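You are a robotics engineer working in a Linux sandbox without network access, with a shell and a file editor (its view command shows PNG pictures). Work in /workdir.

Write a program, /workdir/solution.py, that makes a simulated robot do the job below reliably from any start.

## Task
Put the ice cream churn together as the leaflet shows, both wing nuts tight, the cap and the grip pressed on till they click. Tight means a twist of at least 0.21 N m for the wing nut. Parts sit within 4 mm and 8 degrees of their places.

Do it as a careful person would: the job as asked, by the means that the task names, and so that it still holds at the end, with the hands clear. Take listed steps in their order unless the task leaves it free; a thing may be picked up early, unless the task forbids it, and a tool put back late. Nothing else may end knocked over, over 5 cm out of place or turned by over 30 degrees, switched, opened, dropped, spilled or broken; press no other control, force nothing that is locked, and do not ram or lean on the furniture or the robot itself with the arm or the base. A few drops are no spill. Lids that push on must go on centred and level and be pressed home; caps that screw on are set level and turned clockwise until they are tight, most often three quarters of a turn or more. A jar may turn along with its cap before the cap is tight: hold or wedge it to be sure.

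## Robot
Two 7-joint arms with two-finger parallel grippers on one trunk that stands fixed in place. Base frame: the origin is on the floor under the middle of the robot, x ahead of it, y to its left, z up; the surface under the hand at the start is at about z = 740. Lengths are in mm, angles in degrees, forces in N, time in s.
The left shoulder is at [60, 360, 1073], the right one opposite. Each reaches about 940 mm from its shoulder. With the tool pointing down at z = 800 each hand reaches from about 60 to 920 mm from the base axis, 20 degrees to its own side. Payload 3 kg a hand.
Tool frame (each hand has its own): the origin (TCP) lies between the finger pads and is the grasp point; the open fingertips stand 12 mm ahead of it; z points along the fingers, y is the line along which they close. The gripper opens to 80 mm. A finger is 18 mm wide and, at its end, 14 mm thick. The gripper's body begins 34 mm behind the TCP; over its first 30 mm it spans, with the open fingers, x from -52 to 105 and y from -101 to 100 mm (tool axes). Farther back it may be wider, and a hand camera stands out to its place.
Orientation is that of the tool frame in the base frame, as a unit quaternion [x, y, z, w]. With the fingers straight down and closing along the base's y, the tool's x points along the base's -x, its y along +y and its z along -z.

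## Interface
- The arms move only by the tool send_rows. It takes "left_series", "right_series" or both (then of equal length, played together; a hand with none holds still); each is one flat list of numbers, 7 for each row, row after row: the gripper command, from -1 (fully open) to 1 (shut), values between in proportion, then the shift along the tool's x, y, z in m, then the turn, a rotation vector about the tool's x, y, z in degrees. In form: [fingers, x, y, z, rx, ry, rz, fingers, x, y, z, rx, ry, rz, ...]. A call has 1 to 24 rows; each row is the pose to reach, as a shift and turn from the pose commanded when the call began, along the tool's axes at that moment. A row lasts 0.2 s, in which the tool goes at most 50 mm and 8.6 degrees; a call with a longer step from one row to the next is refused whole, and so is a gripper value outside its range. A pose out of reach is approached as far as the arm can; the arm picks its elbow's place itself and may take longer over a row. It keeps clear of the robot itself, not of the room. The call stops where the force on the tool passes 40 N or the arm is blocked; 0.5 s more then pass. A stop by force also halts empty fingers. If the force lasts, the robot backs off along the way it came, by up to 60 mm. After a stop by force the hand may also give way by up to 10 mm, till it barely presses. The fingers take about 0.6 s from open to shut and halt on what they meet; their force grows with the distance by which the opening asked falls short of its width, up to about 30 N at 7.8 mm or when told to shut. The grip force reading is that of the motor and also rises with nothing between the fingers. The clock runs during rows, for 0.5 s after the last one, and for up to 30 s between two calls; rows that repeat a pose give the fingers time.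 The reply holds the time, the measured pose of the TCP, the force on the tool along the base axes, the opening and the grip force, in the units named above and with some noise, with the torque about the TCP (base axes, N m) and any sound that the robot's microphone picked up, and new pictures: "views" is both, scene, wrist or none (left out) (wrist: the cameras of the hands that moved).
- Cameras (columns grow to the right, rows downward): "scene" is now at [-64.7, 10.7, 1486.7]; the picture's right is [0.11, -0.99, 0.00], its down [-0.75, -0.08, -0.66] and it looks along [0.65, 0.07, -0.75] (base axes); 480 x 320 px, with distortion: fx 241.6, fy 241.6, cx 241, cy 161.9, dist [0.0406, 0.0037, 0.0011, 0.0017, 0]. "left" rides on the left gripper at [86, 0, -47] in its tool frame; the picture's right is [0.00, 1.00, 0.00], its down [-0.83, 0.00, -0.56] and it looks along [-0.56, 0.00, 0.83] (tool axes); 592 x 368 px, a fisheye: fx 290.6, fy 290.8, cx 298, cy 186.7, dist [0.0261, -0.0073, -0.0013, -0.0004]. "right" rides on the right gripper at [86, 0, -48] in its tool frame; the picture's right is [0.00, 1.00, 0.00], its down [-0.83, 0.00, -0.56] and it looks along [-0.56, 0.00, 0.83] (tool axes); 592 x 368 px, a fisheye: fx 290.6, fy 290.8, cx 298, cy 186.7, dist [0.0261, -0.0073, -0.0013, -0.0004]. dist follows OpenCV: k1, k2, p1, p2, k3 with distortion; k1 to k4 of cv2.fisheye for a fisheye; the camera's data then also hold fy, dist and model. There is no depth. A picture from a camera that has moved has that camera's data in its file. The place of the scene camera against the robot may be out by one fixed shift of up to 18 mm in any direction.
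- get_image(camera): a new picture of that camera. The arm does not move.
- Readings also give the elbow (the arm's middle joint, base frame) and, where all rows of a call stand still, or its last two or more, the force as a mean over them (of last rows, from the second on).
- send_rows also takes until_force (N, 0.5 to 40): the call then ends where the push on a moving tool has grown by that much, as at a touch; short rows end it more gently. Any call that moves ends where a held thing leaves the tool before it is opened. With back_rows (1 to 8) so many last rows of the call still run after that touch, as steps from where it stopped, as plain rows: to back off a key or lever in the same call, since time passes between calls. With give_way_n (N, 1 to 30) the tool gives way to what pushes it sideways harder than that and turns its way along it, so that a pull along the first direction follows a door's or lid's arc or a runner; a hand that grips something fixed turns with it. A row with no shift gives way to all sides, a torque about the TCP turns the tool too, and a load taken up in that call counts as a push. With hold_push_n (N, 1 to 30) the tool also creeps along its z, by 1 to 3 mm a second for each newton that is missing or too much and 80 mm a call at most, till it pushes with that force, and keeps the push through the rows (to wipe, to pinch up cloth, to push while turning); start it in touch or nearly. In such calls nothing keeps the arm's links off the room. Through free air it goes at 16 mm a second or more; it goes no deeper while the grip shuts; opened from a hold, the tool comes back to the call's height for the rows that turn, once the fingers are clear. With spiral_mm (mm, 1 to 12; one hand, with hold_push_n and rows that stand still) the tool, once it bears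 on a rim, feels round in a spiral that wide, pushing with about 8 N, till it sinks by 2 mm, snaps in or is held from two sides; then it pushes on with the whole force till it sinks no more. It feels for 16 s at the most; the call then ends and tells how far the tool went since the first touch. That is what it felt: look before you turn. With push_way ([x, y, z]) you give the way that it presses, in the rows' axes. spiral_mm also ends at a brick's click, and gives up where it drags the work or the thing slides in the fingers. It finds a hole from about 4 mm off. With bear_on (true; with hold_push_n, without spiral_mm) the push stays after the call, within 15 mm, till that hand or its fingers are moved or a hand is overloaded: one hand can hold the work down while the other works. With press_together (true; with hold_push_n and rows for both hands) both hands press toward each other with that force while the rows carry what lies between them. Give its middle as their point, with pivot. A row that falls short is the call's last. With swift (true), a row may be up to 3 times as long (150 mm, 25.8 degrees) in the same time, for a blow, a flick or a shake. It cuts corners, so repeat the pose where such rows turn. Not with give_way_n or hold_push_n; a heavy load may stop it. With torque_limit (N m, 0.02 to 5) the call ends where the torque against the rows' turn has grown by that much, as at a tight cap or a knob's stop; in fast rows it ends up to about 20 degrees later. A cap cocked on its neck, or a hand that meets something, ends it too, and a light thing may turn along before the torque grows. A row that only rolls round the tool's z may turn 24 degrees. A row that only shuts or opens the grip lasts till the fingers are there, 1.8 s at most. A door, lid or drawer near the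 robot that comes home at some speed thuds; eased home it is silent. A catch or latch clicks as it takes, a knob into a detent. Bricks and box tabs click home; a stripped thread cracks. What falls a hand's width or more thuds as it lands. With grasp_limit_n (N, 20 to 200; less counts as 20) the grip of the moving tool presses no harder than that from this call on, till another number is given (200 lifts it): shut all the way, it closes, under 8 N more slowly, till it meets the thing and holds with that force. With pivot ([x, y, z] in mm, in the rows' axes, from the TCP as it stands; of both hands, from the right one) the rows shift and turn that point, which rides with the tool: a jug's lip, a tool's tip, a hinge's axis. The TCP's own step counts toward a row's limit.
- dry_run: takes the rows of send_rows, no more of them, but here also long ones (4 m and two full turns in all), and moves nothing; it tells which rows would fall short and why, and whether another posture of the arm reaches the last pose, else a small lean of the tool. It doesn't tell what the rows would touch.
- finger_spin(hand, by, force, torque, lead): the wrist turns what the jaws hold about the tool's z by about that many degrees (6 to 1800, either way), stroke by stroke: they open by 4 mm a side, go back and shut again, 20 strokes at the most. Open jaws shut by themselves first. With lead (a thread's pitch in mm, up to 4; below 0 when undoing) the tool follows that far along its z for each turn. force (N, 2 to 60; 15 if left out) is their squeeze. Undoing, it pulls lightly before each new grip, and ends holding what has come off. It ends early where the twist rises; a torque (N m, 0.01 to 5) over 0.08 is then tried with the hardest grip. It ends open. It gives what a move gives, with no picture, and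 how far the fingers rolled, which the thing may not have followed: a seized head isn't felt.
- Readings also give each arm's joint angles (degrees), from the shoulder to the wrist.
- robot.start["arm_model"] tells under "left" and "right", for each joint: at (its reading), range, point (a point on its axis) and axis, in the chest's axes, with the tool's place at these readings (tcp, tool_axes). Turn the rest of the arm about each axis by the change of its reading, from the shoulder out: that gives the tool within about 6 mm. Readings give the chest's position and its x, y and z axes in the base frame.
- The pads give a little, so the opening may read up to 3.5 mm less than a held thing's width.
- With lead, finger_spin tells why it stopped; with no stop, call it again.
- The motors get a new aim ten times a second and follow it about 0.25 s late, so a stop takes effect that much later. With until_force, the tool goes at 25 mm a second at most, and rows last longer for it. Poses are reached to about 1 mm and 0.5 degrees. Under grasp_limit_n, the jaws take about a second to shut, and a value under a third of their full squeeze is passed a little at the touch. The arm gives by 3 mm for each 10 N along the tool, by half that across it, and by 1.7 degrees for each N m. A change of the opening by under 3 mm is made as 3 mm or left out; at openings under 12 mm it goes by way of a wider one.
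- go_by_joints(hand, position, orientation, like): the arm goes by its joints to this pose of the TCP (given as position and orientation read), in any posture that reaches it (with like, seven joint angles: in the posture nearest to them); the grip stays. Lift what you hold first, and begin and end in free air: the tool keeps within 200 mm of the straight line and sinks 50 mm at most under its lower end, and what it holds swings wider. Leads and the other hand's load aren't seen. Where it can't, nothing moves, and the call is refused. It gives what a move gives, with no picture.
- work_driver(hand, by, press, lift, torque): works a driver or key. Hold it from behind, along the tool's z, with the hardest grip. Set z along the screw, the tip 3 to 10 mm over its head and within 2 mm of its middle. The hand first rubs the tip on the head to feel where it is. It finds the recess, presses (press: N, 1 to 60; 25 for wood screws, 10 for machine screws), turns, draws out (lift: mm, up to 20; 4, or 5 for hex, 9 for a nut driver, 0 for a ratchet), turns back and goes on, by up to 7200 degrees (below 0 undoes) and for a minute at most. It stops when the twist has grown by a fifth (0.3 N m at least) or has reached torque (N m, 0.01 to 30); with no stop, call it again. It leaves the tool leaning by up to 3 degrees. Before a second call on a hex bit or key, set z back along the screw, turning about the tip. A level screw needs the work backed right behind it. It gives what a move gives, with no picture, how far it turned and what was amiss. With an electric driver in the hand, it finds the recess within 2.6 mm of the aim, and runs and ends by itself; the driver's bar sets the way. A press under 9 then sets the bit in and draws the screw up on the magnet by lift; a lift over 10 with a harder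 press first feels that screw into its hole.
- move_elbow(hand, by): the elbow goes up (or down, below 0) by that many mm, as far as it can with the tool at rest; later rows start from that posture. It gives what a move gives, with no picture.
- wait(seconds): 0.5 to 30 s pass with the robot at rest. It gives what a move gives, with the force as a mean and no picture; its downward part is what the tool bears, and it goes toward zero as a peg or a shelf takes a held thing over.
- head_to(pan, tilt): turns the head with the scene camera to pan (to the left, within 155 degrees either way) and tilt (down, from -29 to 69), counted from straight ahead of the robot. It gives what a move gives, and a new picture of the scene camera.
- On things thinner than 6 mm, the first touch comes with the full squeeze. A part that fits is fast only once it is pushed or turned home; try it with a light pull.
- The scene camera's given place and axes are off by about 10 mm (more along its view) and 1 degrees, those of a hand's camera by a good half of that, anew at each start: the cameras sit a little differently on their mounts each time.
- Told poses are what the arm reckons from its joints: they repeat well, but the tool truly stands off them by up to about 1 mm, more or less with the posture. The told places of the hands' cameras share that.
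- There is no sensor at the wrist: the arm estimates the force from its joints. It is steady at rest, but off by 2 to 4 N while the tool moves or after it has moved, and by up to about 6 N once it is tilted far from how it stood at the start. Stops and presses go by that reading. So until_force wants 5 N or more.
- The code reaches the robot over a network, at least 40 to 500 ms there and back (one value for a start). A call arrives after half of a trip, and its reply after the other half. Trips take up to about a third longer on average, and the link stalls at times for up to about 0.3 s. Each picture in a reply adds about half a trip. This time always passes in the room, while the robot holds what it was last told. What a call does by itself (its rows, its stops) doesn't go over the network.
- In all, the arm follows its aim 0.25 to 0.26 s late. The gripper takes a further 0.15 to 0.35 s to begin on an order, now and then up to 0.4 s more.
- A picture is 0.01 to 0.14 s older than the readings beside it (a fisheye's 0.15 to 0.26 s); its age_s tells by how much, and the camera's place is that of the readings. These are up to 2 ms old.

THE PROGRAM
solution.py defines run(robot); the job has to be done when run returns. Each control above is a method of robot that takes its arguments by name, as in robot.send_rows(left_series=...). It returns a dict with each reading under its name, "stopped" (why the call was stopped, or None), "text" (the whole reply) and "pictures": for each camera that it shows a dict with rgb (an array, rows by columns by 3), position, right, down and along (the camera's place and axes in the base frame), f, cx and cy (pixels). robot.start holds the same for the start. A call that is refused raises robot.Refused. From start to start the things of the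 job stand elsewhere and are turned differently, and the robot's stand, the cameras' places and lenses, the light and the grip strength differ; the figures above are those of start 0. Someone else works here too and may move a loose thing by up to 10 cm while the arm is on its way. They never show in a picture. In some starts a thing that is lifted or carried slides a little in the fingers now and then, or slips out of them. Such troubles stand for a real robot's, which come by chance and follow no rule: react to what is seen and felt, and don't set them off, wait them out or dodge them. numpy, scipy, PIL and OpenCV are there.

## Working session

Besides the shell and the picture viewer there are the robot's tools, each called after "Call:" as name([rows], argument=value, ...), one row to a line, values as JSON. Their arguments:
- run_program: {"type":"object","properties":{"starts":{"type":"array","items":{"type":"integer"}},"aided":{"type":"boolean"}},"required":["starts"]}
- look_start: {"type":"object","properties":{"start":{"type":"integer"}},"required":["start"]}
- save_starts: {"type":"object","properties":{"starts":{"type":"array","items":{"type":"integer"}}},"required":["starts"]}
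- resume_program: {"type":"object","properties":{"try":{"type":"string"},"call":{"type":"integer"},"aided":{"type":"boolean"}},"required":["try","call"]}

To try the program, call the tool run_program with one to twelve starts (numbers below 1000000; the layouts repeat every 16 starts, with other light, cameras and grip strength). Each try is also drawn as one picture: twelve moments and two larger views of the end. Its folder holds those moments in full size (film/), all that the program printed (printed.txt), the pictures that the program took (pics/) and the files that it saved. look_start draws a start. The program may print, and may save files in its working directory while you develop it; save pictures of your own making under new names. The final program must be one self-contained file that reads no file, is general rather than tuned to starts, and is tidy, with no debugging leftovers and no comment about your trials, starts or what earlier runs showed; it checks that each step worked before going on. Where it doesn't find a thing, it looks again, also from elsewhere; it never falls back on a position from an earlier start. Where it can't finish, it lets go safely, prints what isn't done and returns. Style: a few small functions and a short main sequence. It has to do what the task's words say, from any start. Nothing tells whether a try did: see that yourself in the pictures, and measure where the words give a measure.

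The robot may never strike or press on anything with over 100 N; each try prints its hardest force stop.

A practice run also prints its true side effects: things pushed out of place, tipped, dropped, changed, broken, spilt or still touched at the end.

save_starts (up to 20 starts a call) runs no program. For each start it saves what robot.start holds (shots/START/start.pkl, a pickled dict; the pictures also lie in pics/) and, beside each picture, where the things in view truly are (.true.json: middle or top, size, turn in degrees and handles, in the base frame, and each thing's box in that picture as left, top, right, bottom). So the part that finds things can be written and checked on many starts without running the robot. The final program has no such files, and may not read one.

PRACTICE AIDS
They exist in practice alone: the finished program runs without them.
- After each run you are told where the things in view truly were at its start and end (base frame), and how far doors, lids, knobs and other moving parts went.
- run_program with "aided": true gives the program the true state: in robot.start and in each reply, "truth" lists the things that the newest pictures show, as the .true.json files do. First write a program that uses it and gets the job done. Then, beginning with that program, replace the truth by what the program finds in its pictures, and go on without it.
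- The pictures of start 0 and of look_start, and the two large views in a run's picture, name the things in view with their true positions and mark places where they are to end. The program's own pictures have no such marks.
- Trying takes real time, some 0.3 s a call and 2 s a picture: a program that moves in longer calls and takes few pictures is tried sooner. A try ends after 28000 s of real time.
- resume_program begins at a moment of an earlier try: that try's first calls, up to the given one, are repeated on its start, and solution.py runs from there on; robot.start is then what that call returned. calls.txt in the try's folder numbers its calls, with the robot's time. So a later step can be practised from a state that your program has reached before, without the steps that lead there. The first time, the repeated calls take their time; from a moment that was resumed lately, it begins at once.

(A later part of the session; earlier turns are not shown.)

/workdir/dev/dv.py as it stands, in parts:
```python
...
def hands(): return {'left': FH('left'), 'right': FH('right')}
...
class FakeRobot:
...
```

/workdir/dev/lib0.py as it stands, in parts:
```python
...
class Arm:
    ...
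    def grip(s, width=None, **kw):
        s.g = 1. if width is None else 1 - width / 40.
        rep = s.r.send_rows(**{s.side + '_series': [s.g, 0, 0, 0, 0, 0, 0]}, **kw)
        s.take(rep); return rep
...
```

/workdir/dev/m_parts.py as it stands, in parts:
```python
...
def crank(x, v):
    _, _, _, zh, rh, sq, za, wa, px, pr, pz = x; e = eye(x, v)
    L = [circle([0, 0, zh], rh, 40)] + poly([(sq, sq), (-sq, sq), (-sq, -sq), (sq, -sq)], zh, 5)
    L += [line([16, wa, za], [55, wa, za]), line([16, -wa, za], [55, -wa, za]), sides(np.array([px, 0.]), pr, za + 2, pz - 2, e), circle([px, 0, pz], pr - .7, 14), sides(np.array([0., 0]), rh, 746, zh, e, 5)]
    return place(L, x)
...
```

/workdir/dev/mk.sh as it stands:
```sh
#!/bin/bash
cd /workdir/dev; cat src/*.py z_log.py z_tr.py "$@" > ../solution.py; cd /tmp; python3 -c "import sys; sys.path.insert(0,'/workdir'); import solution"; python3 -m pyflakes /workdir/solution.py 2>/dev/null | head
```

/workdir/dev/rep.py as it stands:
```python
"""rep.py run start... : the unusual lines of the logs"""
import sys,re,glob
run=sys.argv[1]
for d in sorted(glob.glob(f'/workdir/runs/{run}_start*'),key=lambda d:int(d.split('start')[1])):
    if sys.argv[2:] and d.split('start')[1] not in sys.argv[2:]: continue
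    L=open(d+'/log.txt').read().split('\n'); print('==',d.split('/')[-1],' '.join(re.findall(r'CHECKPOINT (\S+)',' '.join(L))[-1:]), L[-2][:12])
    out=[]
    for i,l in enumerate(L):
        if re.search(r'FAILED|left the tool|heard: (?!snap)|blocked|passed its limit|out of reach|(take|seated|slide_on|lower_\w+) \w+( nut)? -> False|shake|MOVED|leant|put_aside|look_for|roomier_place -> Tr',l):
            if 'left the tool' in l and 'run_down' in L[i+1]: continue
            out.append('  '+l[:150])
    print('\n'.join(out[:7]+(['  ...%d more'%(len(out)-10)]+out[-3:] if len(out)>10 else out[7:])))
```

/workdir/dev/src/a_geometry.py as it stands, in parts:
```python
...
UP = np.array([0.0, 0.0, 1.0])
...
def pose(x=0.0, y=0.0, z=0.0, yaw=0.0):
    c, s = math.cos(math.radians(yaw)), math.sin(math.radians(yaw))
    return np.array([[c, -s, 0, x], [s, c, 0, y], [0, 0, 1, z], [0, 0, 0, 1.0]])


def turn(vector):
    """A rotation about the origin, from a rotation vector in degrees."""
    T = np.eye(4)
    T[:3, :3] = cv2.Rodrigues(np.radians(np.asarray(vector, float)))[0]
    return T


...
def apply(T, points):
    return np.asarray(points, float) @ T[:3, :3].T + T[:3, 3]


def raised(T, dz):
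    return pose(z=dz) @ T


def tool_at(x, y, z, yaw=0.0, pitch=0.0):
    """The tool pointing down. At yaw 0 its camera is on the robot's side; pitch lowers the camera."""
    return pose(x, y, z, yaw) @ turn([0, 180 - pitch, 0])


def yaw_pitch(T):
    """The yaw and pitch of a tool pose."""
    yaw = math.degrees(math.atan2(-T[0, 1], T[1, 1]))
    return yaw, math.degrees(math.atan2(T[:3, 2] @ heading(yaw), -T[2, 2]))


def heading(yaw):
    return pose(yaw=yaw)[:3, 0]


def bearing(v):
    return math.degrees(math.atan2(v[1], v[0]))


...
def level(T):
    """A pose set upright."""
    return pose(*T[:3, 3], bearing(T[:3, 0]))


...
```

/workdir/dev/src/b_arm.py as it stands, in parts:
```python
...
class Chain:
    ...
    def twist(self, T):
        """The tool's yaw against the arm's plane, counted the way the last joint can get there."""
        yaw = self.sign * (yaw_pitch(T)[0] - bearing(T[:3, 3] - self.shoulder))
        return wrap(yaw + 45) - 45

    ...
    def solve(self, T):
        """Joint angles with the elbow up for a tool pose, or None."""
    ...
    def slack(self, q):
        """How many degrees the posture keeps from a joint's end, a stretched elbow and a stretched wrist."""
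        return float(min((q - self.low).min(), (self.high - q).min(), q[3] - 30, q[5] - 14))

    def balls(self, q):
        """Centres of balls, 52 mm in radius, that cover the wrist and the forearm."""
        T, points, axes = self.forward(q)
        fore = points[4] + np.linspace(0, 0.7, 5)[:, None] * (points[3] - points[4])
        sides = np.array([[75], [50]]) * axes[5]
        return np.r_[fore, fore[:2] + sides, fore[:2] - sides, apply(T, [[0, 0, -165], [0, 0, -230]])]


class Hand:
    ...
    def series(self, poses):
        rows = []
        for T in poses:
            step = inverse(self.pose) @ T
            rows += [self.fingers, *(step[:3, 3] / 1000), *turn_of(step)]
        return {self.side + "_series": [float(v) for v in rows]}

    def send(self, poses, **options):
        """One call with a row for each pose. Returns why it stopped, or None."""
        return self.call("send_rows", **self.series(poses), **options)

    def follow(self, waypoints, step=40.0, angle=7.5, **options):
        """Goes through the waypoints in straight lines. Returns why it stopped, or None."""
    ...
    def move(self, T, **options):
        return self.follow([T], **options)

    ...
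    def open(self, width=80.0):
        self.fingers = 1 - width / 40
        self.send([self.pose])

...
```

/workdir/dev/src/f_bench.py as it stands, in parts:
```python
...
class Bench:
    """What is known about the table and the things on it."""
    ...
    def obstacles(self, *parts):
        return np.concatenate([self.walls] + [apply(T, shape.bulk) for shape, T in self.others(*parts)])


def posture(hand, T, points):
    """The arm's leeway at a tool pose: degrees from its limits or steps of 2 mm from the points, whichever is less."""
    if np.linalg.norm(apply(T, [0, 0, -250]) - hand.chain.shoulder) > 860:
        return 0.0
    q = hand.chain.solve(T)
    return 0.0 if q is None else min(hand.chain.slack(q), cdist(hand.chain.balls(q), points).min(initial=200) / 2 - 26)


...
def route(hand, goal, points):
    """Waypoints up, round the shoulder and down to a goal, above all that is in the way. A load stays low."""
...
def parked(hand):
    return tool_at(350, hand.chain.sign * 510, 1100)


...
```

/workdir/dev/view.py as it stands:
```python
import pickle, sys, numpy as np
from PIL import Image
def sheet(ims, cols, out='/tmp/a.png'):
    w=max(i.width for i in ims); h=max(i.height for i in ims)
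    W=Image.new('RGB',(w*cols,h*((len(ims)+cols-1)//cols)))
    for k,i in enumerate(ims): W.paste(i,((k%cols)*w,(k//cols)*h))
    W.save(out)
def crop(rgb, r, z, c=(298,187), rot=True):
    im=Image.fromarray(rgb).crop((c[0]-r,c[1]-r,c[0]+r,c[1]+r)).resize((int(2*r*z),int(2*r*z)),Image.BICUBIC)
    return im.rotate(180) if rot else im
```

Call:
run_program(starts=[41,43,44,45,46,47,48,49,50,52])

```text
start 41: the program ran to its end; ended at 703 s after 274 calls; force stops 0; side effects: none; picture: runs/036_start41/film.png
truly, at the start (base frame, mm): churn tub middle [650.0, 119.0, 822.0], turned 174.0 degrees; cream can middle [802.0, 344.0, 792.0], turned 148.0 degrees; churn dasher middle [749.0, 546.0, 824.0], turned 98.0 degrees; can lid middle [493.0, 423.0, 752.0], turned 53.0 degrees; churn yoke middle [457.0, -1.0, 746.0], turned 109.0 degrees; bearing bush middle [849.0, 135.0, 750.0], turned -8.0 degrees; churn crank middle [699.0, -128.0, 759.0], turned -20.0 degrees; wing nut middle [747.0, -39.0, 746.0], turned 147.0 degrees; wing nut middle [840.0, 1.0, 746.0], turned 84.0 degrees; shaft cap middle [777.0, -222.0, 748.0], turned -24.0 degrees; crank grip middle [604.0, -215.0, 752.0], turned -100.0 degrees
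truly, at the end (base frame, mm): churn tub middle [556.0, 131.0, 822.0], turned 163.0 degrees; cream can middle [555.0, 131.0, 806.0], turned 100.0 degrees; churn dasher middle [555.0, 131.0, 842.0], turned 73.0 degrees; can lid middle [555.0, 131.0, 865.0], turned 6.0 degrees; churn yoke middle [555.0, 131.0, 886.0], turned 163.0 degrees; bearing bush middle [849.0, 135.0, 750.0], turned -8.0 degrees; churn crank middle [699.0, -128.0, 759.0], turned -20.0 degrees; wing nut middle [747.0, -39.0, 746.0], turned 147.0 degrees; wing nut middle [854.0, 74.0, 746.0], turned 39.0 degrees; shaft cap middle [777.0, -222.0, 748.0], turned -24.0 degrees; crank grip middle [604.0, -215.0, 752.0], turned -100.0 degrees
Stopped: the wing nut is out of reach. Not done: wing nut, wing nut, bush, crank, cap, grip

start 43: the program ran to its end; ended at 972 s after 470 calls; force stops 0; side effects: none; picture: runs/036_start43/film.png
truly, at the start (base frame, mm): churn tub middle [500.0, 122.0, 822.0], turned -4.0 degrees; cream can middle [585.0, 359.0, 792.0], turned -135.0 degrees; churn dasher middle [426.0, 281.0, 824.0], turned 160.0 degrees; can lid middle [419.0, 423.0, 752.0], turned -153.0 degrees; churn yoke middle [454.0, -241.0, 746.0], turned -142.0 degrees; bearing bush middle [513.0, -13.0, 750.0], turned -162.0 degrees; churn crank middle [672.0, -113.0, 759.0], turned 71.0 degrees; wing nut middle [604.0, -287.0, 746.0], turned 78.0 degrees; wing nut middle [680.0, 106.0, 746.0], turned 53.0 degrees; shaft cap middle [695.0, -41.0, 748.0], turned 49.0 degrees; crank grip middle [595.0, -97.0, 752.0], turned 167.0 degrees
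truly, at the end (base frame, mm): churn tub middle [504.0, 121.0, 822.0], turned -25.0 degrees; cream can middle [504.0, 120.0, 806.0], turned 175.0 degrees; churn dasher middle [504.0, 119.0, 842.0], turned 155.0 degrees; can lid middle [504.0, 120.0, 865.0], turned 122.0 degrees; churn yoke middle [504.0, 120.0, 886.0], turned -25.0 degrees; bearing bush middle [513.0, -13.0, 750.0], turned -162.0 degrees; churn crank middle [672.0, -113.0, 759.0], turned 71.0 degrees; wing nut middle [417.0, 161.0, 906.0], turned -95.0 degrees; wing nut middle [590.0, 81.0, 902.0], turned -162.0 degrees; shaft cap middle [695.0, -41.0, 748.0], turned 49.0 degrees; crank grip middle [595.0, -97.0, 752.0], turned 167.0 degrees
Stopped: the right arm refused a move: row 2 steps farther than a row can; nothing moved. Not done: wing nut, bush, crank, cap, grip

start 44: the program ran to its end; ended at 1672 s after 733 calls; force stops 0; side effects: none; picture: runs/036_start44/film.png
truly, at the start (base frame, mm): churn tub middle [671.0, 53.0, 822.0], turned -92.0 degrees; cream can middle [718.0, 271.0, 792.0], turned -116.0 degrees; churn dasher middle [714.0, 408.0, 824.0], turned 169.0 degrees; can lid middle [472.0, 338.0, 752.0], turned 79.0 degrees; churn yoke middle [817.0, -258.0, 746.0], turned -147.0 degrees; bearing bush middle [573.0, 245.0, 750.0], turned 95.0 degrees; churn crank middle [451.0, -120.0, 759.0], turned -13.0 degrees; wing nut middle [421.0, -49.0, 746.0], turned 9.0 degrees; wing nut middle [711.0, -107.0, 746.0], turned -39.0 degrees; shaft cap middle [594.0, -322.0, 748.0], turned -60.0 degrees; crank grip middle [545.0, -129.0, 752.0], turned 8.0 degrees
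truly, at the end (base frame, mm): churn tub middle [664.0, 52.0, 822.0], turned -85.0 degrees; cream can middle [665.0, 53.0, 806.0], turned -117.0 degrees; can lid middle [665.0, 52.0, 865.0], turned 78.0 degrees; churn yoke middle [665.0, 51.0, 886.0], turned -85.0 degrees; bearing bush middle [665.0, 52.0, 890.0], turned 43.0 degrees; churn crank middle [669.0, 24.0, 918.0], turned -82.0 degrees; wing nut middle [673.0, -43.0, 902.0], turned -169.0 degrees; wing nut middle [656.0, 146.0, 902.0], turned 136.0 degrees; shaft cap middle [665.0, 53.0, 927.0], turned 8.0 degrees; crank grip middle [673.0, -6.0, 926.0], turned 54.0 degrees

start 45: the program ran to its end; ended at 1726 s after 759 calls; force stops 0; side effects: none; picture: runs/036_start45/film.png
truly, at the start (base frame, mm): churn tub middle [456.0, -152.0, 822.0], turned -99.0 degrees; cream can middle [630.0, -49.0, 792.0], turned -176.0 degrees; churn dasher middle [700.0, 299.0, 824.0], turned -126.0 degrees; can lid middle [456.0, 299.0, 752.0], turned 108.0 degrees; churn yoke middle [482.0, -420.0, 746.0], turned 176.0 degrees; bearing bush middle [431.0, 108.0, 750.0], turned 36.0 degrees; churn crank middle [737.0, -330.0, 759.0], turned 100.0 degrees; wing nut middle [753.0, 19.0, 746.0], turned -146.0 degrees; wing nut middle [556.0, -347.0, 746.0], turned -97.0 degrees; shaft cap middle [617.0, -247.0, 748.0], turned -72.0 degrees; crank grip middle [703.0, -461.0, 752.0], turned 161.0 degrees
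truly, at the end (base frame, mm): churn tub middle [485.0, -137.0, 822.0], turned -97.0 degrees; cream can middle [486.0, -137.0, 806.0], turned 150.0 degrees; can lid middle [486.0, -136.0, 865.0], turned 71.0 degrees; churn yoke middle [485.0, -137.0, 886.0], turned -97.0 degrees; bearing bush middle [485.0, -136.0, 890.0], turned -4.0 degrees; churn crank middle [482.0, -164.0, 918.0], turned -98.0 degrees; wing nut middle [474.0, -232.0, 902.0], turned 71.0 degrees; wing nut middle [497.0, -43.0, 902.0], turned 125.0 degrees; shaft cap middle [486.0, -135.0, 927.0], turned -25.0 degrees; crank grip middle [478.0, -193.0, 927.0], turned 113.0 degrees

start 46: the program ran to its end; ended at 1277 s after 637 calls; force stops 0; side effects: none; picture: runs/036_start46/film.png
truly, at the start (base frame, mm): churn tub middle [441.0, 109.0, 822.0], turned -167.0 degrees; cream can middle [645.0, 164.0, 792.0], turned -133.0 degrees; churn dasher middle [677.0, 379.0, 824.0], turned 95.0 degrees; can lid middle [553.0, 323.0, 752.0], turned 11.0 degrees; churn yoke middle [620.0, -377.0, 746.0], turned -4.0 degrees; bearing bush middle [655.0, 273.0, 750.0], turned -118.0 degrees; churn crank middle [621.0, -230.0, 759.0], turned -40.0 degrees; wing nut middle [597.0, -80.0, 746.0], turned -166.0 degrees; wing nut middle [764.0, 144.0, 746.0], turned -139.0 degrees; shaft cap middle [690.0, -134.0, 748.0], turned 171.0 degrees; crank grip middle [520.0, -208.0, 752.0], turned 158.0 degrees; rock salt packet middle [950.0, -420.0, 825.0], turned -99.0 degrees; leaflet middle [923.0, -32.0, 873.0], turned -86.0 degrees
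truly, at the end (base frame, mm): churn tub middle [439.0, 114.0, 822.0], turned -171.0 degrees; cream can middle [440.0, 115.0, 806.0], turned -96.0 degrees; churn dasher middle [439.0, 116.0, 842.0], turned 8.0 degrees; can lid middle [439.0, 115.0, 865.0], turned -39.0 degrees; churn yoke middle [438.0, 115.0, 886.0], turned 9.0 degrees; bearing bush middle [439.0, 115.0, 890.0], turned -142.0 degrees; churn crank middle [411.0, 113.0, 918.0], turned -173.0 degrees; wing nut middle [532.0, 129.0, 902.0], turned -49.0 degrees; wing nut middle [345.0, 99.0, 902.0], turned -46.0 degrees; shaft cap middle [439.0, 116.0, 927.0], turned -151.0 degrees; crank grip middle [381.0, 109.0, 927.0], turned -14.0 degrees

start 47: the program ran to its end; ended at 1581 s after 689 calls; force stops 0; side effects: none; picture: runs/036_start47/film.png
truly, at the start (base frame, mm): churn tub middle [621.0, 193.0, 822.0], turned -5.0 degrees; cream can middle [842.0, 359.0, 792.0], turned 92.0 degrees; churn dasher middle [877.0, 497.0, 824.0], turned 132.0 degrees; can lid middle [547.0, 382.0, 752.0], turned -169.0 degrees; churn yoke middle [436.0, 5.0, 746.0], turned -83.0 degrees; bearing bush middle [727.0, 321.0, 750.0], turned 165.0 degrees; churn crank middle [717.0, -146.0, 759.0], turned 130.0 degrees; wing nut middle [678.0, -254.0, 746.0], turned 133.0 degrees; wing nut middle [681.0, 25.0, 746.0], turned 40.0 degrees; shaft cap middle [586.0, 11.0, 748.0], turned 149.0 degrees; crank grip middle [682.0, -48.0, 752.0], turned 172.0 degrees
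truly, at the end (base frame, mm): churn tub middle [617.0, 196.0, 822.0], turned -3.0 degrees; cream can middle [617.0, 197.0, 806.0], turned 29.0 degrees; can lid middle [617.0, 197.0, 865.0], turned 158.0 degrees; churn yoke middle [617.0, 197.0, 886.0], turned -3.0 degrees; bearing bush middle [617.0, 197.0, 890.0], turned -108.0 degrees; churn crank middle [645.0, 196.0, 918.0], turned -2.0 degrees; wing nut middle [522.0, 202.0, 902.0], turned 10.0 degrees; wing nut middle [711.0, 191.0, 902.0], turned 34.0 degrees; shaft cap middle [617.0, 197.0, 927.0], turned 174.0 degrees; crank grip middle [676.0, 195.0, 927.0], turned 87.0 degrees
Stopped: the right hand did not arrive (None). Not done: grip

start 48: the program ran to its end; ended at 1556 s after 681 calls; force stops 1, the hardest at 41 N; side effects: none; picture: runs/036_start48/film.png
truly, at the start (base frame, mm): churn tub middle [581.0, 138.0, 822.0], turned -175.0 degrees; cream can middle [766.0, 237.0, 792.0], turned 77.0 degrees; churn dasher middle [804.0, 447.0, 824.0], turned 100.0 degrees; can lid middle [521.0, 292.0, 752.0], turned -179.0 degrees; churn yoke middle [448.0, -64.0, 746.0], turned 175.0 degrees; bearing bush middle [465.0, 409.0, 750.0], turned -143.0 degrees; churn crank middle [624.0, -41.0, 759.0], turned 174.0 degrees; wing nut middle [777.0, 139.0, 746.0], turned -74.0 degrees; wing nut middle [475.0, -147.0, 746.0], turned 52.0 degrees; shaft cap middle [664.0, -198.0, 748.0], turned 162.0 degrees; crank grip middle [757.0, -4.0, 752.0], turned -120.0 degrees
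truly, at the end (base frame, mm): churn tub middle [573.0, 135.0, 822.0], turned -173.0 degrees; cream can middle [575.0, 135.0, 806.0], turned 62.0 degrees; can lid middle [575.0, 135.0, 865.0], turned -174.0 degrees; churn yoke middle [573.0, 134.0, 886.0], turned -173.0 degrees; bearing bush middle [574.0, 134.0, 890.0], turned 164.0 degrees; churn crank middle [546.0, 134.0, 918.0], turned -177.0 degrees; wing nut middle [479.0, 124.0, 902.0], turned 79.0 degrees; wing nut middle [668.0, 146.0, 902.0], turned -160.0 degrees; shaft cap middle [574.0, 135.0, 927.0], turned -154.0 degrees; crank grip middle [516.0, 132.0, 926.0], turned -42.0 degrees

start 49: the program ran to its end; ended at 1428 s after 731 calls; force stops 0; side effects: none; picture: runs/036_start49/film.png
truly, at the start (base frame, mm): churn tub middle [626.0, 102.0, 822.0], turned -90.0 degrees; cream can middle [689.0, 321.0, 792.0], turned -168.0 degrees; churn dasher middle [775.0, 468.0, 824.0], turned -63.0 degrees; can lid middle [525.0, 304.0, 752.0], turned 95.0 degrees; churn yoke middle [502.0, -129.0, 746.0], turned -45.0 degrees; bearing bush middle [475.0, 156.0, 750.0], turned -13.0 degrees; churn crank middle [614.0, -287.0, 759.0], turned -11.0 degrees; wing nut middle [766.0, -139.0, 746.0], turned 83.0 degrees; wing nut middle [715.0, -74.0, 746.0], turned 106.0 degrees; shaft cap middle [727.0, -225.0, 748.0], turned -30.0 degrees; crank grip middle [870.0, -275.0, 752.0], turned 155.0 degrees; leaflet middle [904.0, 175.0, 873.0], turned -86.0 degrees
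truly, at the end (base frame, mm): churn tub middle [634.0, 92.0, 822.0], turned -75.0 degrees; cream can middle [634.0, 93.0, 806.0], turned -162.0 degrees; can lid middle [633.0, 93.0, 865.0], turned 113.0 degrees; churn yoke middle [633.0, 92.0, 886.0], turned -75.0 degrees; bearing bush middle [633.0, 93.0, 890.0], turned -15.0 degrees; churn crank middle [640.0, 66.0, 919.0], turned -75.0 degrees; wing nut middle [658.0, 0.0, 902.0], turned -124.0 degrees; wing nut middle [609.0, 184.0, 902.0], turned 21.0 degrees; shaft cap middle [633.0, 93.0, 927.0], turned -18.0 degrees; crank grip middle [648.0, 37.0, 927.0], turned -2.0 degrees

start 50: the program ran to its end; ended at 1163 s after 626 calls; force stops 0; side effects: none; picture: runs/036_start50/film.png
truly, at the start (base frame, mm): churn tub middle [521.0, 21.0, 822.0], turned -177.0 degrees; cream can middle [735.0, 110.0, 792.0], turned 38.0 degrees; churn dasher middle [760.0, 244.0, 824.0], turned -149.0 degrees; can lid middle [558.0, 226.0, 752.0], turned 131.0 degrees; churn yoke middle [650.0, -247.0, 746.0], turned -85.0 degrees; bearing bush middle [730.0, 350.0, 750.0], turned 133.0 degrees; churn crank middle [772.0, -140.0, 759.0], turned -21.0 degrees; wing nut middle [470.0, -187.0, 746.0], turned -46.0 degrees; wing nut middle [732.0, -209.0, 746.0], turned -126.0 degrees; shaft cap middle [763.0, -29.0, 748.0], turned -14.0 degrees; crank grip middle [579.0, -239.0, 752.0], turned 157.0 degrees; leaflet middle [946.0, 35.0, 873.0], turned -91.0 degrees
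truly, at the end (base frame, mm): churn tub middle [510.0, 24.0, 822.0], turned 179.0 degrees; cream can middle [510.0, 24.0, 806.0], turned 28.0 degrees; churn dasher middle [511.0, 25.0, 842.0], turned 179.0 degrees; can lid middle [511.0, 24.0, 865.0], turned 130.0 degrees; churn yoke middle [509.0, 24.0, 886.0], turned -2.0 degrees; bearing bush middle [510.0, 24.0, 890.0], turned 71.0 degrees; churn crank middle [482.0, 25.0, 919.0], turned 178.0 degrees; wing nut middle [605.0, 21.0, 902.0], turned -174.0 degrees; wing nut middle [415.0, 26.0, 902.0], turned -75.0 degrees; shaft cap middle [510.0, 25.0, 927.0], turned 107.0 degrees; crank grip middle [452.0, 26.0, 927.0], turned -30.0 degrees

start 52: the program ran to its end; ended at 1322 s after 649 calls; force stops 0; side effects: none; picture: runs/036_start52/film.png
truly, at the start (base frame, mm): churn tub middle [560.0, 18.0, 822.0], turned -115.0 degrees; cream can middle [923.0, 301.0, 792.0], turned 103.0 degrees; churn dasher middle [805.0, 345.0, 824.0], turned 84.0 degrees; can lid middle [587.0, 355.0, 752.0], turned -158.0 degrees; churn yoke middle [554.0, -264.0, 746.0], turned 88.0 degrees; bearing bush middle [708.0, 205.0, 750.0], turned 32.0 degrees; churn crank middle [746.0, 110.0, 759.0], turned 113.0 degrees; wing nut middle [771.0, -367.0, 746.0], turned -66.0 degrees; wing nut middle [609.0, -365.0, 746.0], turned -89.0 degrees; shaft cap middle [672.0, -223.0, 748.0], turned -47.0 degrees; crank grip middle [849.0, -73.0, 752.0], turned -108.0 degrees
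truly, at the end (base frame, mm): churn tub middle [554.0, 22.0, 822.0], turned -111.0 degrees; cream can middle [554.0, 24.0, 806.0], turned -159.0 degrees; churn dasher middle [555.0, 24.0, 842.0], turned 70.0 degrees; can lid middle [555.0, 24.0, 865.0], turned 151.0 degrees; churn yoke middle [554.0, 23.0, 886.0], turned 69.0 degrees; bearing bush middle [555.0, 23.0, 890.0], turned 40.0 degrees; churn crank middle [546.0, -3.0, 918.0], turned -110.0 degrees; wing nut middle [519.0, -66.0, 902.0], turned -136.0 degrees; wing nut middle [589.0, 111.0, 902.0], turned -45.0 degrees; shaft cap middle [555.0, 24.0, 927.0], turned -32.0 degrees; crank grip middle [535.0, -31.0, 926.0], turned 118.0 degrees
```

```bash
cd /workdir/dev; python3 rep.py 036 43 47 48
```

```text
== 036_start43 nut5 956 #455 v13
  108 #42 v17    > send_rows in row 19 (left hand): the held thing left the tool  F [-1.4 -0.5 -0.1] z 984.40
  113 #42 v17 sight FAILED the can slipped out of the fingers
  113 #42 v17 place FAILED the can slipped out of the fingers
  121 #47 v20 seated left -> False
  143 #56 v24 look_for -> None <560.0 223.2 738.8 y-2.2 l0.0>
  439 #190 v70    > send_rows in row 4 (left hand): the held thing left the tool  F [ 0.7 -0.8 -0.8] z 796.40
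  441 #190 v70 set_down FAILED the wing nut slipped out of the fingers
  ...25 more
  955 #454 v131 screw_down FAILED the right arm refused a move: row 2 steps farther than a row can; nothing moved
  956 #455 v131 regrip FAILED the right arm refused a move: row 2 steps farther than a row can; nothing moved
  956 #455 v131 screw_down FAILED the right arm refused a move: row 2 steps farther than a row can; nothing moved
== 036_start47 cap10 1576 #685 v1
  252 #100 v37 take lid -> False w 38.70
  260 #102 v38 take lid -> False w 38.70
  1356 #623 v162    > send_rows  right hand out of reach, approached as far as the arm can: row 9 (row 9: the arm is stretched; short by 20.0 mm and 2.0
  1358 #624 v162    > send_rows  right hand out of reach, approached as far as the arm can: row 1 (row 1: the arm is stretched; short by 21.0 mm and 0.0
  1370 #627 v162    > send_rows  right hand out of reach, approached as far as the arm can: row 9 (row 9: the arm is stretched; short by 22.0 mm and 2.0
  1373 #628 v162    > send_rows  right hand out of reach, approached as far as the arm can: row 1 (row 1: the arm is stretched; short by 21.0 mm and 0.0
  1379 #629 v162 touch FAILED the right hand did not arrive (None)
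  ...40 more
  1570 #684 v162    > send_rows  right hand out of reach, approached as far as the arm can: row 1 (row 1: the arm is stretched; short by 21.0 mm and 0.0
  1576 #685 v162 touch FAILED the right hand did not arrive (None)
  1576 #685 v162 press_grip FAILED the right hand did not arrive (None)
== 036_start48 grip7 1537 #674 v1
  396 #161 v58 take wing nut -> False w 46.00
  422 #170 v61 take wing nut -> False w 43.10
  434 #172 v62 take wing nut -> False w 46.20
  455 #179 v65 take wing nut -> False w 46.20
  476 #186 v68 take wing nut -> False w 46.20
  1345 #591 v160 take grip -> False w 52.60
  1521 #663 v180    > send_rows in row 2 (right hand): the force on the tool passed its limit at 41 N (the readings are from after the  F [-1.6 -0.4  3.
```

```bash
cd /workdir/dev; grep -n "plan\|roomier\|make_room\|find_again.*False\|look_for" ../runs/036_start41/log.txt | cut -c1-170 | head -20; echo; grep -n -B14 -m1 "refused" ../runs/036_start43/log.txt | cut -c1-170; tail -n 22 ../runs/036_start47/log.txt | cut -c1-170
```

```text
3:76 #30 v13 roomier_place -> Tr(right yp[39.  0.] w10 goal<530.9 131.6 740.0 y173.7 l0.0>) c4
8:131 #42 v17 roomier_place -> None
9:131 #42 v17 make_room -> None <555.8 131.1 740.3 y163.4 l0.0>
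10:131 #42 v17 plan can <802.6 343.8 739.8 y-0.3 l0.0> (Tr(left yp[-62.   0.] w3 goal<555.8 131.1 754.3 y-46.6 l0.0>) c24 True)
27:199 #71 v27 plan dasher <747.5 545.0 740.8 y7.2 l0.0> (Tr(left yp[-17.   0.] w8 goal<555.7 130.4 757.9 y-17.1 l0.0>) c14 True)
47:284 #108 v39 plan lid <492.0 421.3 739.8 y-0.6 l0.0> (Tr(left yp[-47. -15.] w26 goal<554.4 130.1 862.9 y-46.8 l0.0>) c68 True)
65:352 #140 v49 plan yoke <456.3 -1.8 740.2 y108.8 l0.0> (Tr(left yp[-17. -20.] w44 goal<555.7 130.3 879.6 y163.0 l0.0>) c87 True)
82:406 #166 v59 plan wing nut <829.6 1.0 748.3 y84.1 l100.0> (Tr(right yp[120. -30.] w33 goal<474.2 -94.3 748.2 y30.0 l100.0>) c385 False)
86:441 #174 v61 plan wing nut <830.5 1.7 748.2 y84.6 l100.0> (Tr(right yp[60. 30.] w29 goal<592.3 -390.8 748.2 y94.6 l100.0>) c539 False)
88:460 #177 v62 find_again wing nut -> False <847.2 82.6 747.7 y39.0 l100.0>
91:460 #177 v62 plan wing nut <847.2 82.6 747.7 y39.0 l100.0> (None True)
95:496 #191 v68 look_for -> None <845.6 81.4 749.5 y38.2 l100.0>
96:496 #191 v68 plan wing nut <845.6 81.4 749.5 y38.2 l100.0> (None True)
100:529 #204 v74 look_for -> None <846.2 81.7 749.4 y37.4 l100.0>
101:529 #204 v74 plan wing nut <846.2 81.7 749.4 y37.4 l100.0> (None True)
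105:562 #217 v80 look_for -> None <845.6 81.6 749.1 y39.4 l100.0>
106:562 #217 v80 plan wing nut <845.6 81.6 749.1 y39.4 l100.0> (None True)
110:595 #230 v86 look_for -> None <845.5 81.2 749.1 y37.3 l100.0>
111:595 #230 v86 plan wing nut <845.5 81.2 749.1 y37.3 l100.0> (None True)
115:628 #243 v92 look_for -> None <845.6 81.5 749.3 y39.3 l100.0>

186-881 #411 v126 measure_load right -> 0.81 [-0.14, -0.53, 19.59, 0.4, -0.16, 89.52]
187-881 #411 v126 slide_on right -> True off -2.11 0.60 7.4 [-3.5 -2.5  2.2]
188-884 #413 v126 place -> True
189-891 #418 v127 regrip right wing nut -> None <418.4 145.2 898.3 y85.1 l0.0> w 31.70 tub <508.1 114.5 740.4 y-18.8 l0.0>
190-895 #420 v127 run_down right wing nut -> False 31.50
191-904 #425 v128 regrip right wing nut -> None <419.2 148.4 897.9 y86.0 l0.0> w 31.50 tub <507.8 115.6 740.3 y-20.3 l0.0>
192-907 #427 v128 run_down right wing nut -> False 31.30
193-916 #432 v129 regrip right wing nut -> None <419.7 153.0 897.4 y97.8 l0.0> w 31.30 tub <507.0 117.4 740.2 y-21.6 l0.0>
194-919 #434 v129    > send_rows in row 5 (right hand): the held thing left the tool  F [0.1 1.6 1.1] z 916.40
195-921 #434 v129 run_down right wing nut -> True 13.00
196-932 #439 v130 regrip right wing nut -> None <418.2 154.2 897.2 y167.8 l0.0> w 31.50 tub <505.2 117.9 740.3 y-22.1 l0.0>
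197-934 #440 v130 run_down right wing nut -> False 31.50
198-942 #445 v131 regrip right wing nut -> None <418.5 156.0 897.0 y84.2 l0.0> w 31.70 tub <505.1 118.7 740.3 y-22.5 l0.0>
199-946 #447 v131 run_down right wing nut -> False 31.50
200:948 #448 v131 regrip FAILED the right arm refused a move: row 2 steps farther than a row can; nothing moved
1483 #659 v162    > send_rows  right hand out of reach, approached as far as the arm can: row 8 (row 8: the arm is stretched; short by 20.0 mm and 2.0 degrees) F [-1.8  0
1486 #660 v162    > send_rows  right hand out of reach, approached as far as the arm can: row 1 (row 1: the arm is stretched; short by 21.0 mm and 0.0 degrees) F [-1.4 -0
1491 #661 v162 touch FAILED the right hand did not arrive (None)
1491 #661 v162 press_grip FAILED the right hand did not arrive (None)
1497 #663 v162    > send_rows  right hand out of reach, approached as far as the arm can: row 8 (row 8: the arm is stretched; short by 21.0 mm and 2.0 degrees) F [-1.9 -0
1500 #664 v162    > send_rows  right hand out of reach, approached as far as the arm can: row 1 (row 1: the arm is stretched; short by 18.0 mm and 0.0 degrees) F [-2.  -0
1511 #667 v162    > send_rows  right hand out of reach, approached as far as the arm can: row 8 (row 8: the arm is stretched; short by 21.0 mm and 2.0 degrees) F [-0.4 -0
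1513 #668 v162    > send_rows  right hand out of reach, approached as far as the arm can: row 1 (row 1: the arm is stretched; short by 21.0 mm and 0.0 degrees) F [-1.3 -0
1519 #669 v162 touch FAILED the right hand did not arrive (None)
1519 #669 v162 press_grip FAILED the right hand did not arrive (None)
1525 #671 v162    > send_rows  right hand out of reach, approached as far as the arm can: row 8 (row 8: the arm is stretched; short by 20.0 mm and 2.0 degrees) F [-0.3  0
1528 #672 v162    > send_rows  right hand out of reach, approached as far as the arm can: row 1 (row 1: the arm is stretched; short by 21.0 mm and 0.0 degrees) F [-0.7 -1
1540 #675 v162    > send_rows  right hand out of reach, approached as far as the arm can: row 8 (row 8: the arm is stretched; short by 22.0 mm and 2.0 degrees) F [-0.8  0
1542 #676 v162    > send_rows  right hand out of reach, approached as far as the arm can: row 1 (row 1: the arm is stretched; short by 21.0 mm and 0.0 degrees) F [-2.1  0
1548 #677 v162 touch FAILED the right hand did not arrive (None)
1548 #677 v162 press_grip FAILED the right hand did not arrive (None)
1554 #679 v162    > send_rows  right hand out of reach, approached as far as the arm can: row 8 (row 8: the arm is stretched; short by 21.0 mm and 2.0 degrees) F [-1.5  0
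1556 #680 v162    > send_rows  right hand out of reach, approached as far as the arm can: row 1 (row 1: the arm is stretched; short by 19.0 mm and 0.0 degrees) F [ 0.1 -0
1568 #683 v162    > send_rows  right hand out of reach, approached as far as the arm can: row 8 (row 8: the arm is stretched; short by 17.0 mm and 1.0 degrees) F [-0.5  0
1570 #684 v162    > send_rows  right hand out of reach, approached as far as the arm can: row 1 (row 1: the arm is stretched; short by 21.0 mm and 0.0 degrees) F [-1.1  0
1576 #685 v162 touch FAILED the right hand did not arrive (None)
1576 #685 v162 press_grip FAILED the right hand did not arrive (None)
```

```bash
cd /workdir/dev; cat > e21.py <<'E'
def run(robot):
    b = Bench(robot); h = b.hands[0]; s = 1
    for shift, tilt in [(0.5, 0), (0.9, 0), (1.1, 0), (1.9, 0), (2.1, 0), (3.1, 0), (5.1, 0), (11, 0), (0, 0.3), (0, 0.6), (0, 1.1), (0, 2.1), (0, 4)]:
        s = -s
        try: h.send([h.pose @ pose(s * shift, 0, 0) @ turn([s * tilt, 0, s * 22.5])]); print(shift, tilt, 'ok', end='; ')
        except Failed as e: print(shift, tilt, 'no', end='; ')
E
./mk.sh e21.py
cat > t_x.py <<'E'
from dv import *
c=pickle.load(open('/workdir/runs/036_start47/cp_cap10.pkl','rb'))
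b=Bench(FakeRobot(0))
for p,(T,f) in zip(b.parts,c['parts']): p.pose,p.fitted=T,f
b.top,b.walls=c['top'],c['walls']; b.grip.pose=b.crank.pose@pose(58,0,10)
out = level(b.crank.pose)[:3, 0]; pts=b.obstacles()
pivot, axis = apply(b.cap.pose, 17 * UP) - 3 * out, np.cross(out, UP)
for h in b.hands:
  for side in (1,-1):
    T=pose(*pivot) @ turn(11.5 * axis) @ tool_at(0, 0, 0, bearing(out) - 90 * side) @ pose(0, 37.5 * side, -12)
    q=h.chain.solve(T)
    print(h.side,side,yaw_pitch(T),h.chain.twist(T),posture(h,T,pts),q, None if q is None else (h.chain.slack(q), cdist(h.chain.balls(q), pts).min()), np.linalg.norm(apply(T, [0, 0, -250]) - h.chain.shoulder))
print(b.hands[0].chain.low,b.hands[0].chain.high)
E
python3 t_x.py; grep -n -B12 -m1 "passed its" ../runs/036_start48/log.txt | cut -c1-150;  tail -n 12 ../runs/036_start48/log.txt | cut -c1-150
```

```text
left 1 (-91.04320801216674, 8.355887740197583e-15) -75.59330781851736 18.994579618045 [ 16.7   14.35  -0.94 121.63  -4.96  32.99 -71.31] (18.994579618045, np.float64(176.0920750831425)) 576.2123927769296
left -1 (88.95679198783326, 7.363165761358535e-15) 104.40669218148264 10.447908075168229 [ 17.16  14.34  -1.4  121.66  -4.75  32.97 108.55] (10.447908075168229, np.float64(176.09445545717554)) 576.2123927769297
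right 1 (-91.04320801216674, 8.355887740197583e-15) 134.4920623155324 0.0 [ 73.66  71.85 -66.87  51.79  55.85  74.12 119.  ] (0.0, np.float64(176.08873553643778)) 785.842360169824
right -1 (88.95679198783326, 7.363165761358535e-15) -45.50793768446758 24.672642196425045 [ 45.98  54.18  -1.61  54.67  -7.79  63.36 -40.8 ] (24.672642196425045, np.float64(176.08889720706142)) 785.842360169824
[-164.  -99. -164.    6. -164.  -33. -209.] [164.  99. 164. 174. 164. 179. 119.]
304-1503 #651 v180 place -> True
305-1506 #653 v180    > send_rows in row 15 (right hand): the force on the tool changed by as much as was asked  F [-0.7  0.6  1.8] z 955.10
306-1510 #653 v180 touch -> right <544.9 132.3 955.1 y-85.4 l168.8>
307-1511 #654 v180   press z 954.9 [-1.5  0.8  3.9] 0.50
308-1512 #655 v180   press z 954.7 [-2.7 -0.3  7.7] 0.57
309-1513 #656 v180   press z 954.6 [-3.5 -1.4  9.7] 0.59
310-1515 #657 v180   press z 954.5 [-4.1 -0.5 13. ] 0.61
311-1516 #658 v180   press z 954.4 [-5.4 -1.6 17.2] 0.65
312-1517 #659 v180   press z 954.3 [-6.  -2.5 20.6] 0.64
313-1518 #660 v180   press z 954.2 [-7.1 -3.4 24.6] 0.70
314-1520 #661 v180   press z 954.1 [-10.   -5.6  28.9] 0.73
315-1521 #662 v180   press z 954.0 [-11.1  -7.   32.7] 0.77
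316:1521 #663 v180    > send_rows in row 2 (right hand): the force on the tool passed its limit at 41 N (the readings are from after the  F [-1.6 -0.4
1527 #666 v180   press z 954.2 [-3.1 -1.8 14.3] 0.52
1528 #667 v180   press z 954.1 [-3.9 -2.6 18. ] 0.57
1529 #668 v180   press z 954.1 [-4.4 -3.2 20. ] 0.56
1530 #669 v180   press z 954.0 [-5.4 -4.4 23.8] 0.59
1532 #670 v180   press z 953.8 [-6.3 -5.7 27.8] 0.66
1533 #671 v180   press z 953.7 [-7.1 -6.6 31.4] 0.65
1534 #672 v180   press z 953.6 [-7.9 -7.6 35.4] 0.69
1534 #673 v180    > send_rows  heard: snap F [-7.6 -7.4 35. ] z 953.30
1536 #673 v180   press z 953.3 [-7.6 -7.4 35. ] 0.68
1537 #674 v180   press z 964.7 [0.5 1.4 0.1] 0.27
1537 #674 v180 press_grip grip -> None
1537 #674 v180 CHECKPOINT grip7 real 2213
```

Call:
run_program(starts=[0], aided=true)

```text
start 0: the program ran to its end; ended at 8 s after 13 calls; force stops 0; side effects: none; picture: runs/037_start0/film.png
truly, at the start (base frame, mm): churn tub middle [581.0, 138.0, 822.0], turned -175.0 degrees; cream can middle [766.0, 237.0, 792.0], turned 77.0 degrees; churn dasher middle [804.0, 447.0, 824.0], turned 100.0 degrees; can lid middle [521.0, 292.0, 752.0], turned -179.0 degrees; churn yoke middle [448.0, -64.0, 746.0], turned 175.0 degrees; bearing bush middle [465.0, 409.0, 750.0], turned -143.0 degrees; churn crank middle [624.0, -41.0, 759.0], turned 174.0 degrees; wing nut middle [777.0, 139.0, 746.0], turned -74.0 degrees; wing nut middle [475.0, -147.0, 746.0], turned 52.0 degrees; shaft cap middle [664.0, -198.0, 748.0], turned 162.0 degrees; crank grip middle [757.0, -4.0, 752.0], turned -120.0 degrees
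truly, at the end (base frame, mm): churn tub middle [581.0, 138.0, 822.0], turned -175.0 degrees; cream can middle [766.0, 237.0, 792.0], turned 77.0 degrees; churn dasher middle [804.0, 447.0, 824.0], turned 100.0 degrees; can lid middle [521.0, 292.0, 752.0], turned -179.0 degrees; churn yoke middle [448.0, -64.0, 746.0], turned 175.0 degrees; bearing bush middle [465.0, 409.0, 750.0], turned -143.0 degrees; churn crank middle [624.0, -41.0, 759.0], turned 174.0 degrees; wing nut middle [777.0, 139.0, 746.0], turned -74.0 degrees; wing nut middle [475.0, -147.0, 746.0], turned 52.0 degrees; shaft cap middle [664.0, -198.0, 748.0], turned 162.0 degrees; crank grip middle [757.0, -4.0, 752.0], turned -120.0 degrees
0.5 0 ok; 0.9 0 ok; 1.1 0 ok; 1.9 0 ok; 2.1 0 no; 3.1 0 no; 5.1 0 no; 11 0 no; 0 0.3 ok; 0 0.6 ok; 0 1.1 ok; 0 2.1 ok; 0 4 ok;
```

Call:
save_starts(starts=[47])

```text
shots/47: start.pkl, pics/000_scene.true.json, pics/000_right.true.json, pics/000_left.true.json
```

```bash
cd /workdir/dev; sed -i 's/FakeRobot(0)/FakeRobot(47)/' t_x.py; echo "print(b.hands[1].chain.shoulder, b.crank.pose[:3,3], b.cap.pose[:3,3])" >> t_x.py; python3 t_x.py; sed -n '/^1340 /,/^1379 /p' ../runs/036_start47/log.txt | cut -c1-260 | head; sed -n '622,626p' ../runs/036_start47/calls.txt | cut -c1-250; for s in 44 45 46 49 50 52; do grep -B1 "heard: snap" ../runs/036_start$s/log.txt | grep "press z" | cut -d' ' -f6- | tr '\n' '|'; grep -c "heard: pop" ../runs/036_start$s/log.txt; done
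```

```text
left 1 (-91.04320801216674, 8.355887740197583e-15) -75.58426173451238 18.975630649254775 [ 16.72  14.31  -0.93 121.67  -4.96  32.98 -71.3 ] (18.975630649254775, np.float64(176.09229111225358)) 576.2404662928511
left -1 (88.95679198783326, 7.363165761358535e-15) 104.41573826548762 10.461533617643482 [ 17.17  14.33  -1.4  121.64  -4.75  32.98 108.54] (10.461533617643482, np.float64(176.09429185332993)) 576.2404662928511
right 1 (-91.04320801216674, 8.355887740197583e-15) 134.48692962995597 0.0 [ 73.64  71.73 -66.7   51.87  55.65  74.04 119.  ] (0.0, np.float64(176.08849495112977)) 785.7713207040375
right -1 (88.95679198783326, 7.363165761358535e-15) -45.513070370044005 24.830626484807595 [ 45.98  54.09  -1.61  54.83  -7.8   63.29 -40.8 ] (24.830626484807595, np.float64(176.0887148463018)) 785.7713207040374
[-164.  -99. -164.    6. -164.  -33. -209.] [164.  99. 164. 174. 164. 179. 119.]
[  60.  -360.  1072.9] [616.2  197.51 900.37] [617.05 197.85 917.43]
622 1355.9 s send_rows
623 1358.5 s send_rows
624 1359.7 s send_rows
625 1364.3 s go_by_joints
626 1369.8 s send_rows
press z 949.2 [ 0.2 -0.9 10.7] 0.16|press z 954.3 [-4.8 -5.8 36.2] 0.24|2
press z 948.7 [-5.1 -1.1 22. ] 0.33|press z 954.1 [-8.6 -8.4 34.3] 0.58|0
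press z 949.5 [ 1.2 -2.3  9. ] 0.30|press z 954.6 [ -7.1 -10.1  34.1] 0.34|0
press z 949.4 [-1.6  0.4 13.2] 0.18|press z 954.3 [-2.9  1.7 33.2] 1.01|0
press z 949.1 [-1.3 -1.4 20.8] 0.15|press z 954.3 [-4.3 -2.9 29.1] 0.17|0
press z 948.7 [-2.7 -0.3 11.6] 0.30|press z 953.7 [-7.  -8.  35.6] 0.23|0
```

```bash
cd /workdir/dev; cat > e21.py <<'E'
def run(robot):
    b = Bench(robot); h = b.hands[1]; L = b.hands[0]
    L.move(parked(L)); h.move(parked(h))
    out = heading(-1.04); pivot, axis = np.array([617.05, 197.85, 934.4]) - 3 * out, np.cross(out, UP)
    T = raised(pose(*pivot) @ turn(11.5 * axis) @ tool_at(0, 0, 0, bearing(out) + 90) @ pose(0, -37.5, -12), 20)
    h.fingers = 1 - 47 / 40
    W = route(h, T, np.array([[617, 197, 945.]]))
    print([np.round(w[:3, 3]).tolist() for w in W[-4:]])
    h.follow(W); print(h.pose[:3, 3], T[:3, 3], h.joints, h.chain.solve(T), h.chain.solve(h.pose))
    print([l for l in h.reply['text'].split('\n') if 'reach' in l or 'elbow' in l])
    r = robot.dry_run(**h.series([T])); print(r['text'][:600])
    h.move(T); print(h.pose[:3, 3], h.joints)
E
./mk.sh e21.py; sed -n '/plan grip.*True)/,$p' ../runs/036_start44/log.txt | grep -v measure_load | cut -c1-110 | tail -n 75
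```

```text
1396 #614 v157 plan grip <525.7 -151.0 740.0 y120.0 l0.0> (Tr(left yp[-57.   0.] w25 goal<667.8 -5.2 904.7 y12
1404 #617 v158 find_again grip -> True <527.1 -150.6 739.7 y120.0 l0.0>
1413 #621 v160 approach grip -> True <527.1 -151.1 739.2 y120.0 l0.0>
1415 #622 v160 take grip -> True w 24.70
1433 #630 v164 sight left crank -> <668.0 -6.4 904.9 y123.4 l3.4> tub <665.0 51.3 740.0 y-85.4 l0.0>
1440 #634 v164 steer left -> None off 0.15 -1.30 30.8 [-1.9  0.1  0.5]
1446 #636 v165 slide_on left -> True off -0.16 -0.54 0.5 [-0.6  0.   4.3]
1455 #641 v167 inspect left grip -> 0.72 <673.0 -5.6 907.8 y123.4 l2.4> tub <664.9 51.3 739.9 y-85.5 l0.0> <66
1455 #641 v167 seated left -> False
1455 #641 v167 place -> False
1455 #641 v167 plan grip <673.0 -5.6 907.8 y-85.5 l2.4> (Tr(right yp[50. -0.] w25 goal<669.4 -6.0 906.7 y-55.3
1473 #646 v168 find_again grip -> True <672.0 -4.8 909.0 y-85.5 l1.8>
1481 #650 v170 approach grip -> True <672.5 -4.6 908.0 y-85.5 l1.8>
1483 #651 v170 take grip -> True w 24.30
1498 #659 v174 sight right crank -> <672.4 -4.6 906.5 y-51.9 l2.0> tub <664.3 52.4 739.7 y-85.0 l0.0>
1506 #663 v174    > send_rows in row 5 (right hand): the force on the tool changed by as much as was asked  F 
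1508 #663 v174 steer right -> None off -0.04 -1.54 33.7 [1.5 0.5 2.3]
1508 #664 v174    > send_rows in row 4 (right hand): the force on the tool changed by as much as was asked  F 
1511 #666 v174    > send_rows in row 4 (right hand): the force on the tool changed by as much as was asked  F 
1515 #668 v174    > send_rows in row 4 (right hand): the force on the tool changed by as much as was asked hea
1516 #669 v174    > send_rows  the right tool went since the first touch: [2.0, -0.6, -3.3]|heard: snap F [-1.
1534 #670 v174    > send_rows in row 4 (right hand): the force on the tool changed by as much as was asked hea
1536 #671 v174    > send_rows in row 4 (right hand): it sank and bears again, or is held from two sides the ri
1537 #671 v174 slide_on right -> False off 1.29 -2.24 29.7 [ 0.1 -0.6  2.6]
1542 #674 v175 sight FAILED the grip slid in the fingers
1542 #674 v175 place FAILED the grip slid in the fingers
1562 #681 v176 set_down right -> None
1562 #681 v176 put_aside right -> None
1562 #681 v176 plan grip <671.8 -269.5 740.0 y68.2 l0.0> (Tr(right yp[53.  0.] w25 goal<672.4 -4.6 906.5 y98.1
1570 #684 v177 find_again grip -> True <672.1 -268.9 740.1 y68.2 l0.0>
1579 #688 v179 approach grip -> True <672.3 -268.6 739.3 y68.2 l0.0>
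1581 #689 v179 take grip -> True w 24.70
1601 #698 v183 sight right crank -> <672.0 -6.2 906.4 y97.4 l2.0> tub <664.4 52.7 739.6 y-84.8 l0.0>
1609 #702 v183 steer right -> None off -0.52 -1.40 29.9 [ 0.1  2.6 -0.4]
1615 #704 v184 slide_on right -> True off -0.44 -0.12 -0.5 [-0.4  0.4  0.5]
1624 #709 v186 inspect right grip -> 0.59 <672.1 -6.9 906.7 y97.5 l2.5> tub <664.5 52.7 739.7 y-84.8 l0.0> <66
1624 #709 v186 seated right -> True
1624 #709 v186 place -> True
1629 #711 v186    > send_rows in row 15 (right hand): the force on the tool changed by as much as was asked  F
1633 #711 v186 touch -> right <668.2 22.0 955.6 y6.9 l168.8>
1635 #712 v186   press z 955.6 [-0.5  0.9  3.1] 0.18
1636 #713 v186   press z 955.3 [-1.1  0.4  6.3] 0.19
1637 #714 v186   press z 955.5 [-1.8 -2.1 10. ] 0.18
1638 #715 v186   press z 955.3 [-1.4 -2.5 13.7] 0.25
1640 #716 v186   press z 955.2 [-1.4 -1.5 14.7] 0.28
1641 #717 v186   press z 955.1 [-2.1 -2.4 18.3] 0.34
1642 #718 v186   press z 954.9 [-2.8 -3.  21.8] 0.34
1644 #719 v186   press z 954.8 [-3.9 -4.1 25.3] 0.37
1645 #720 v186   press z 954.8 [-3.5 -6.3 28.7] 0.36
1646 #721 v186   press z 954.7 [-4.3 -5.7 32.1] 0.41
1648 #722 v186   press z 954.6 [-5.7 -8.5 35.9] 0.44
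1649 #723 v186   press z 954.3 [-4.8 -5.8 36.2] 0.24
1649 #724 v186    > send_rows  heard: snap F [-3.9 -7.2 36.4] z 953.90
1650 #724 v186   press z 953.9 [-3.9 -7.2 36.4] 0.06
1652 #725 v186   press z 963.8 [ 2.4  0.1 -1.8] 0.16
1652 #725 v186 press_grip grip -> None
1652 #725 v186 CHECKPOINT grip7 real 2454
```

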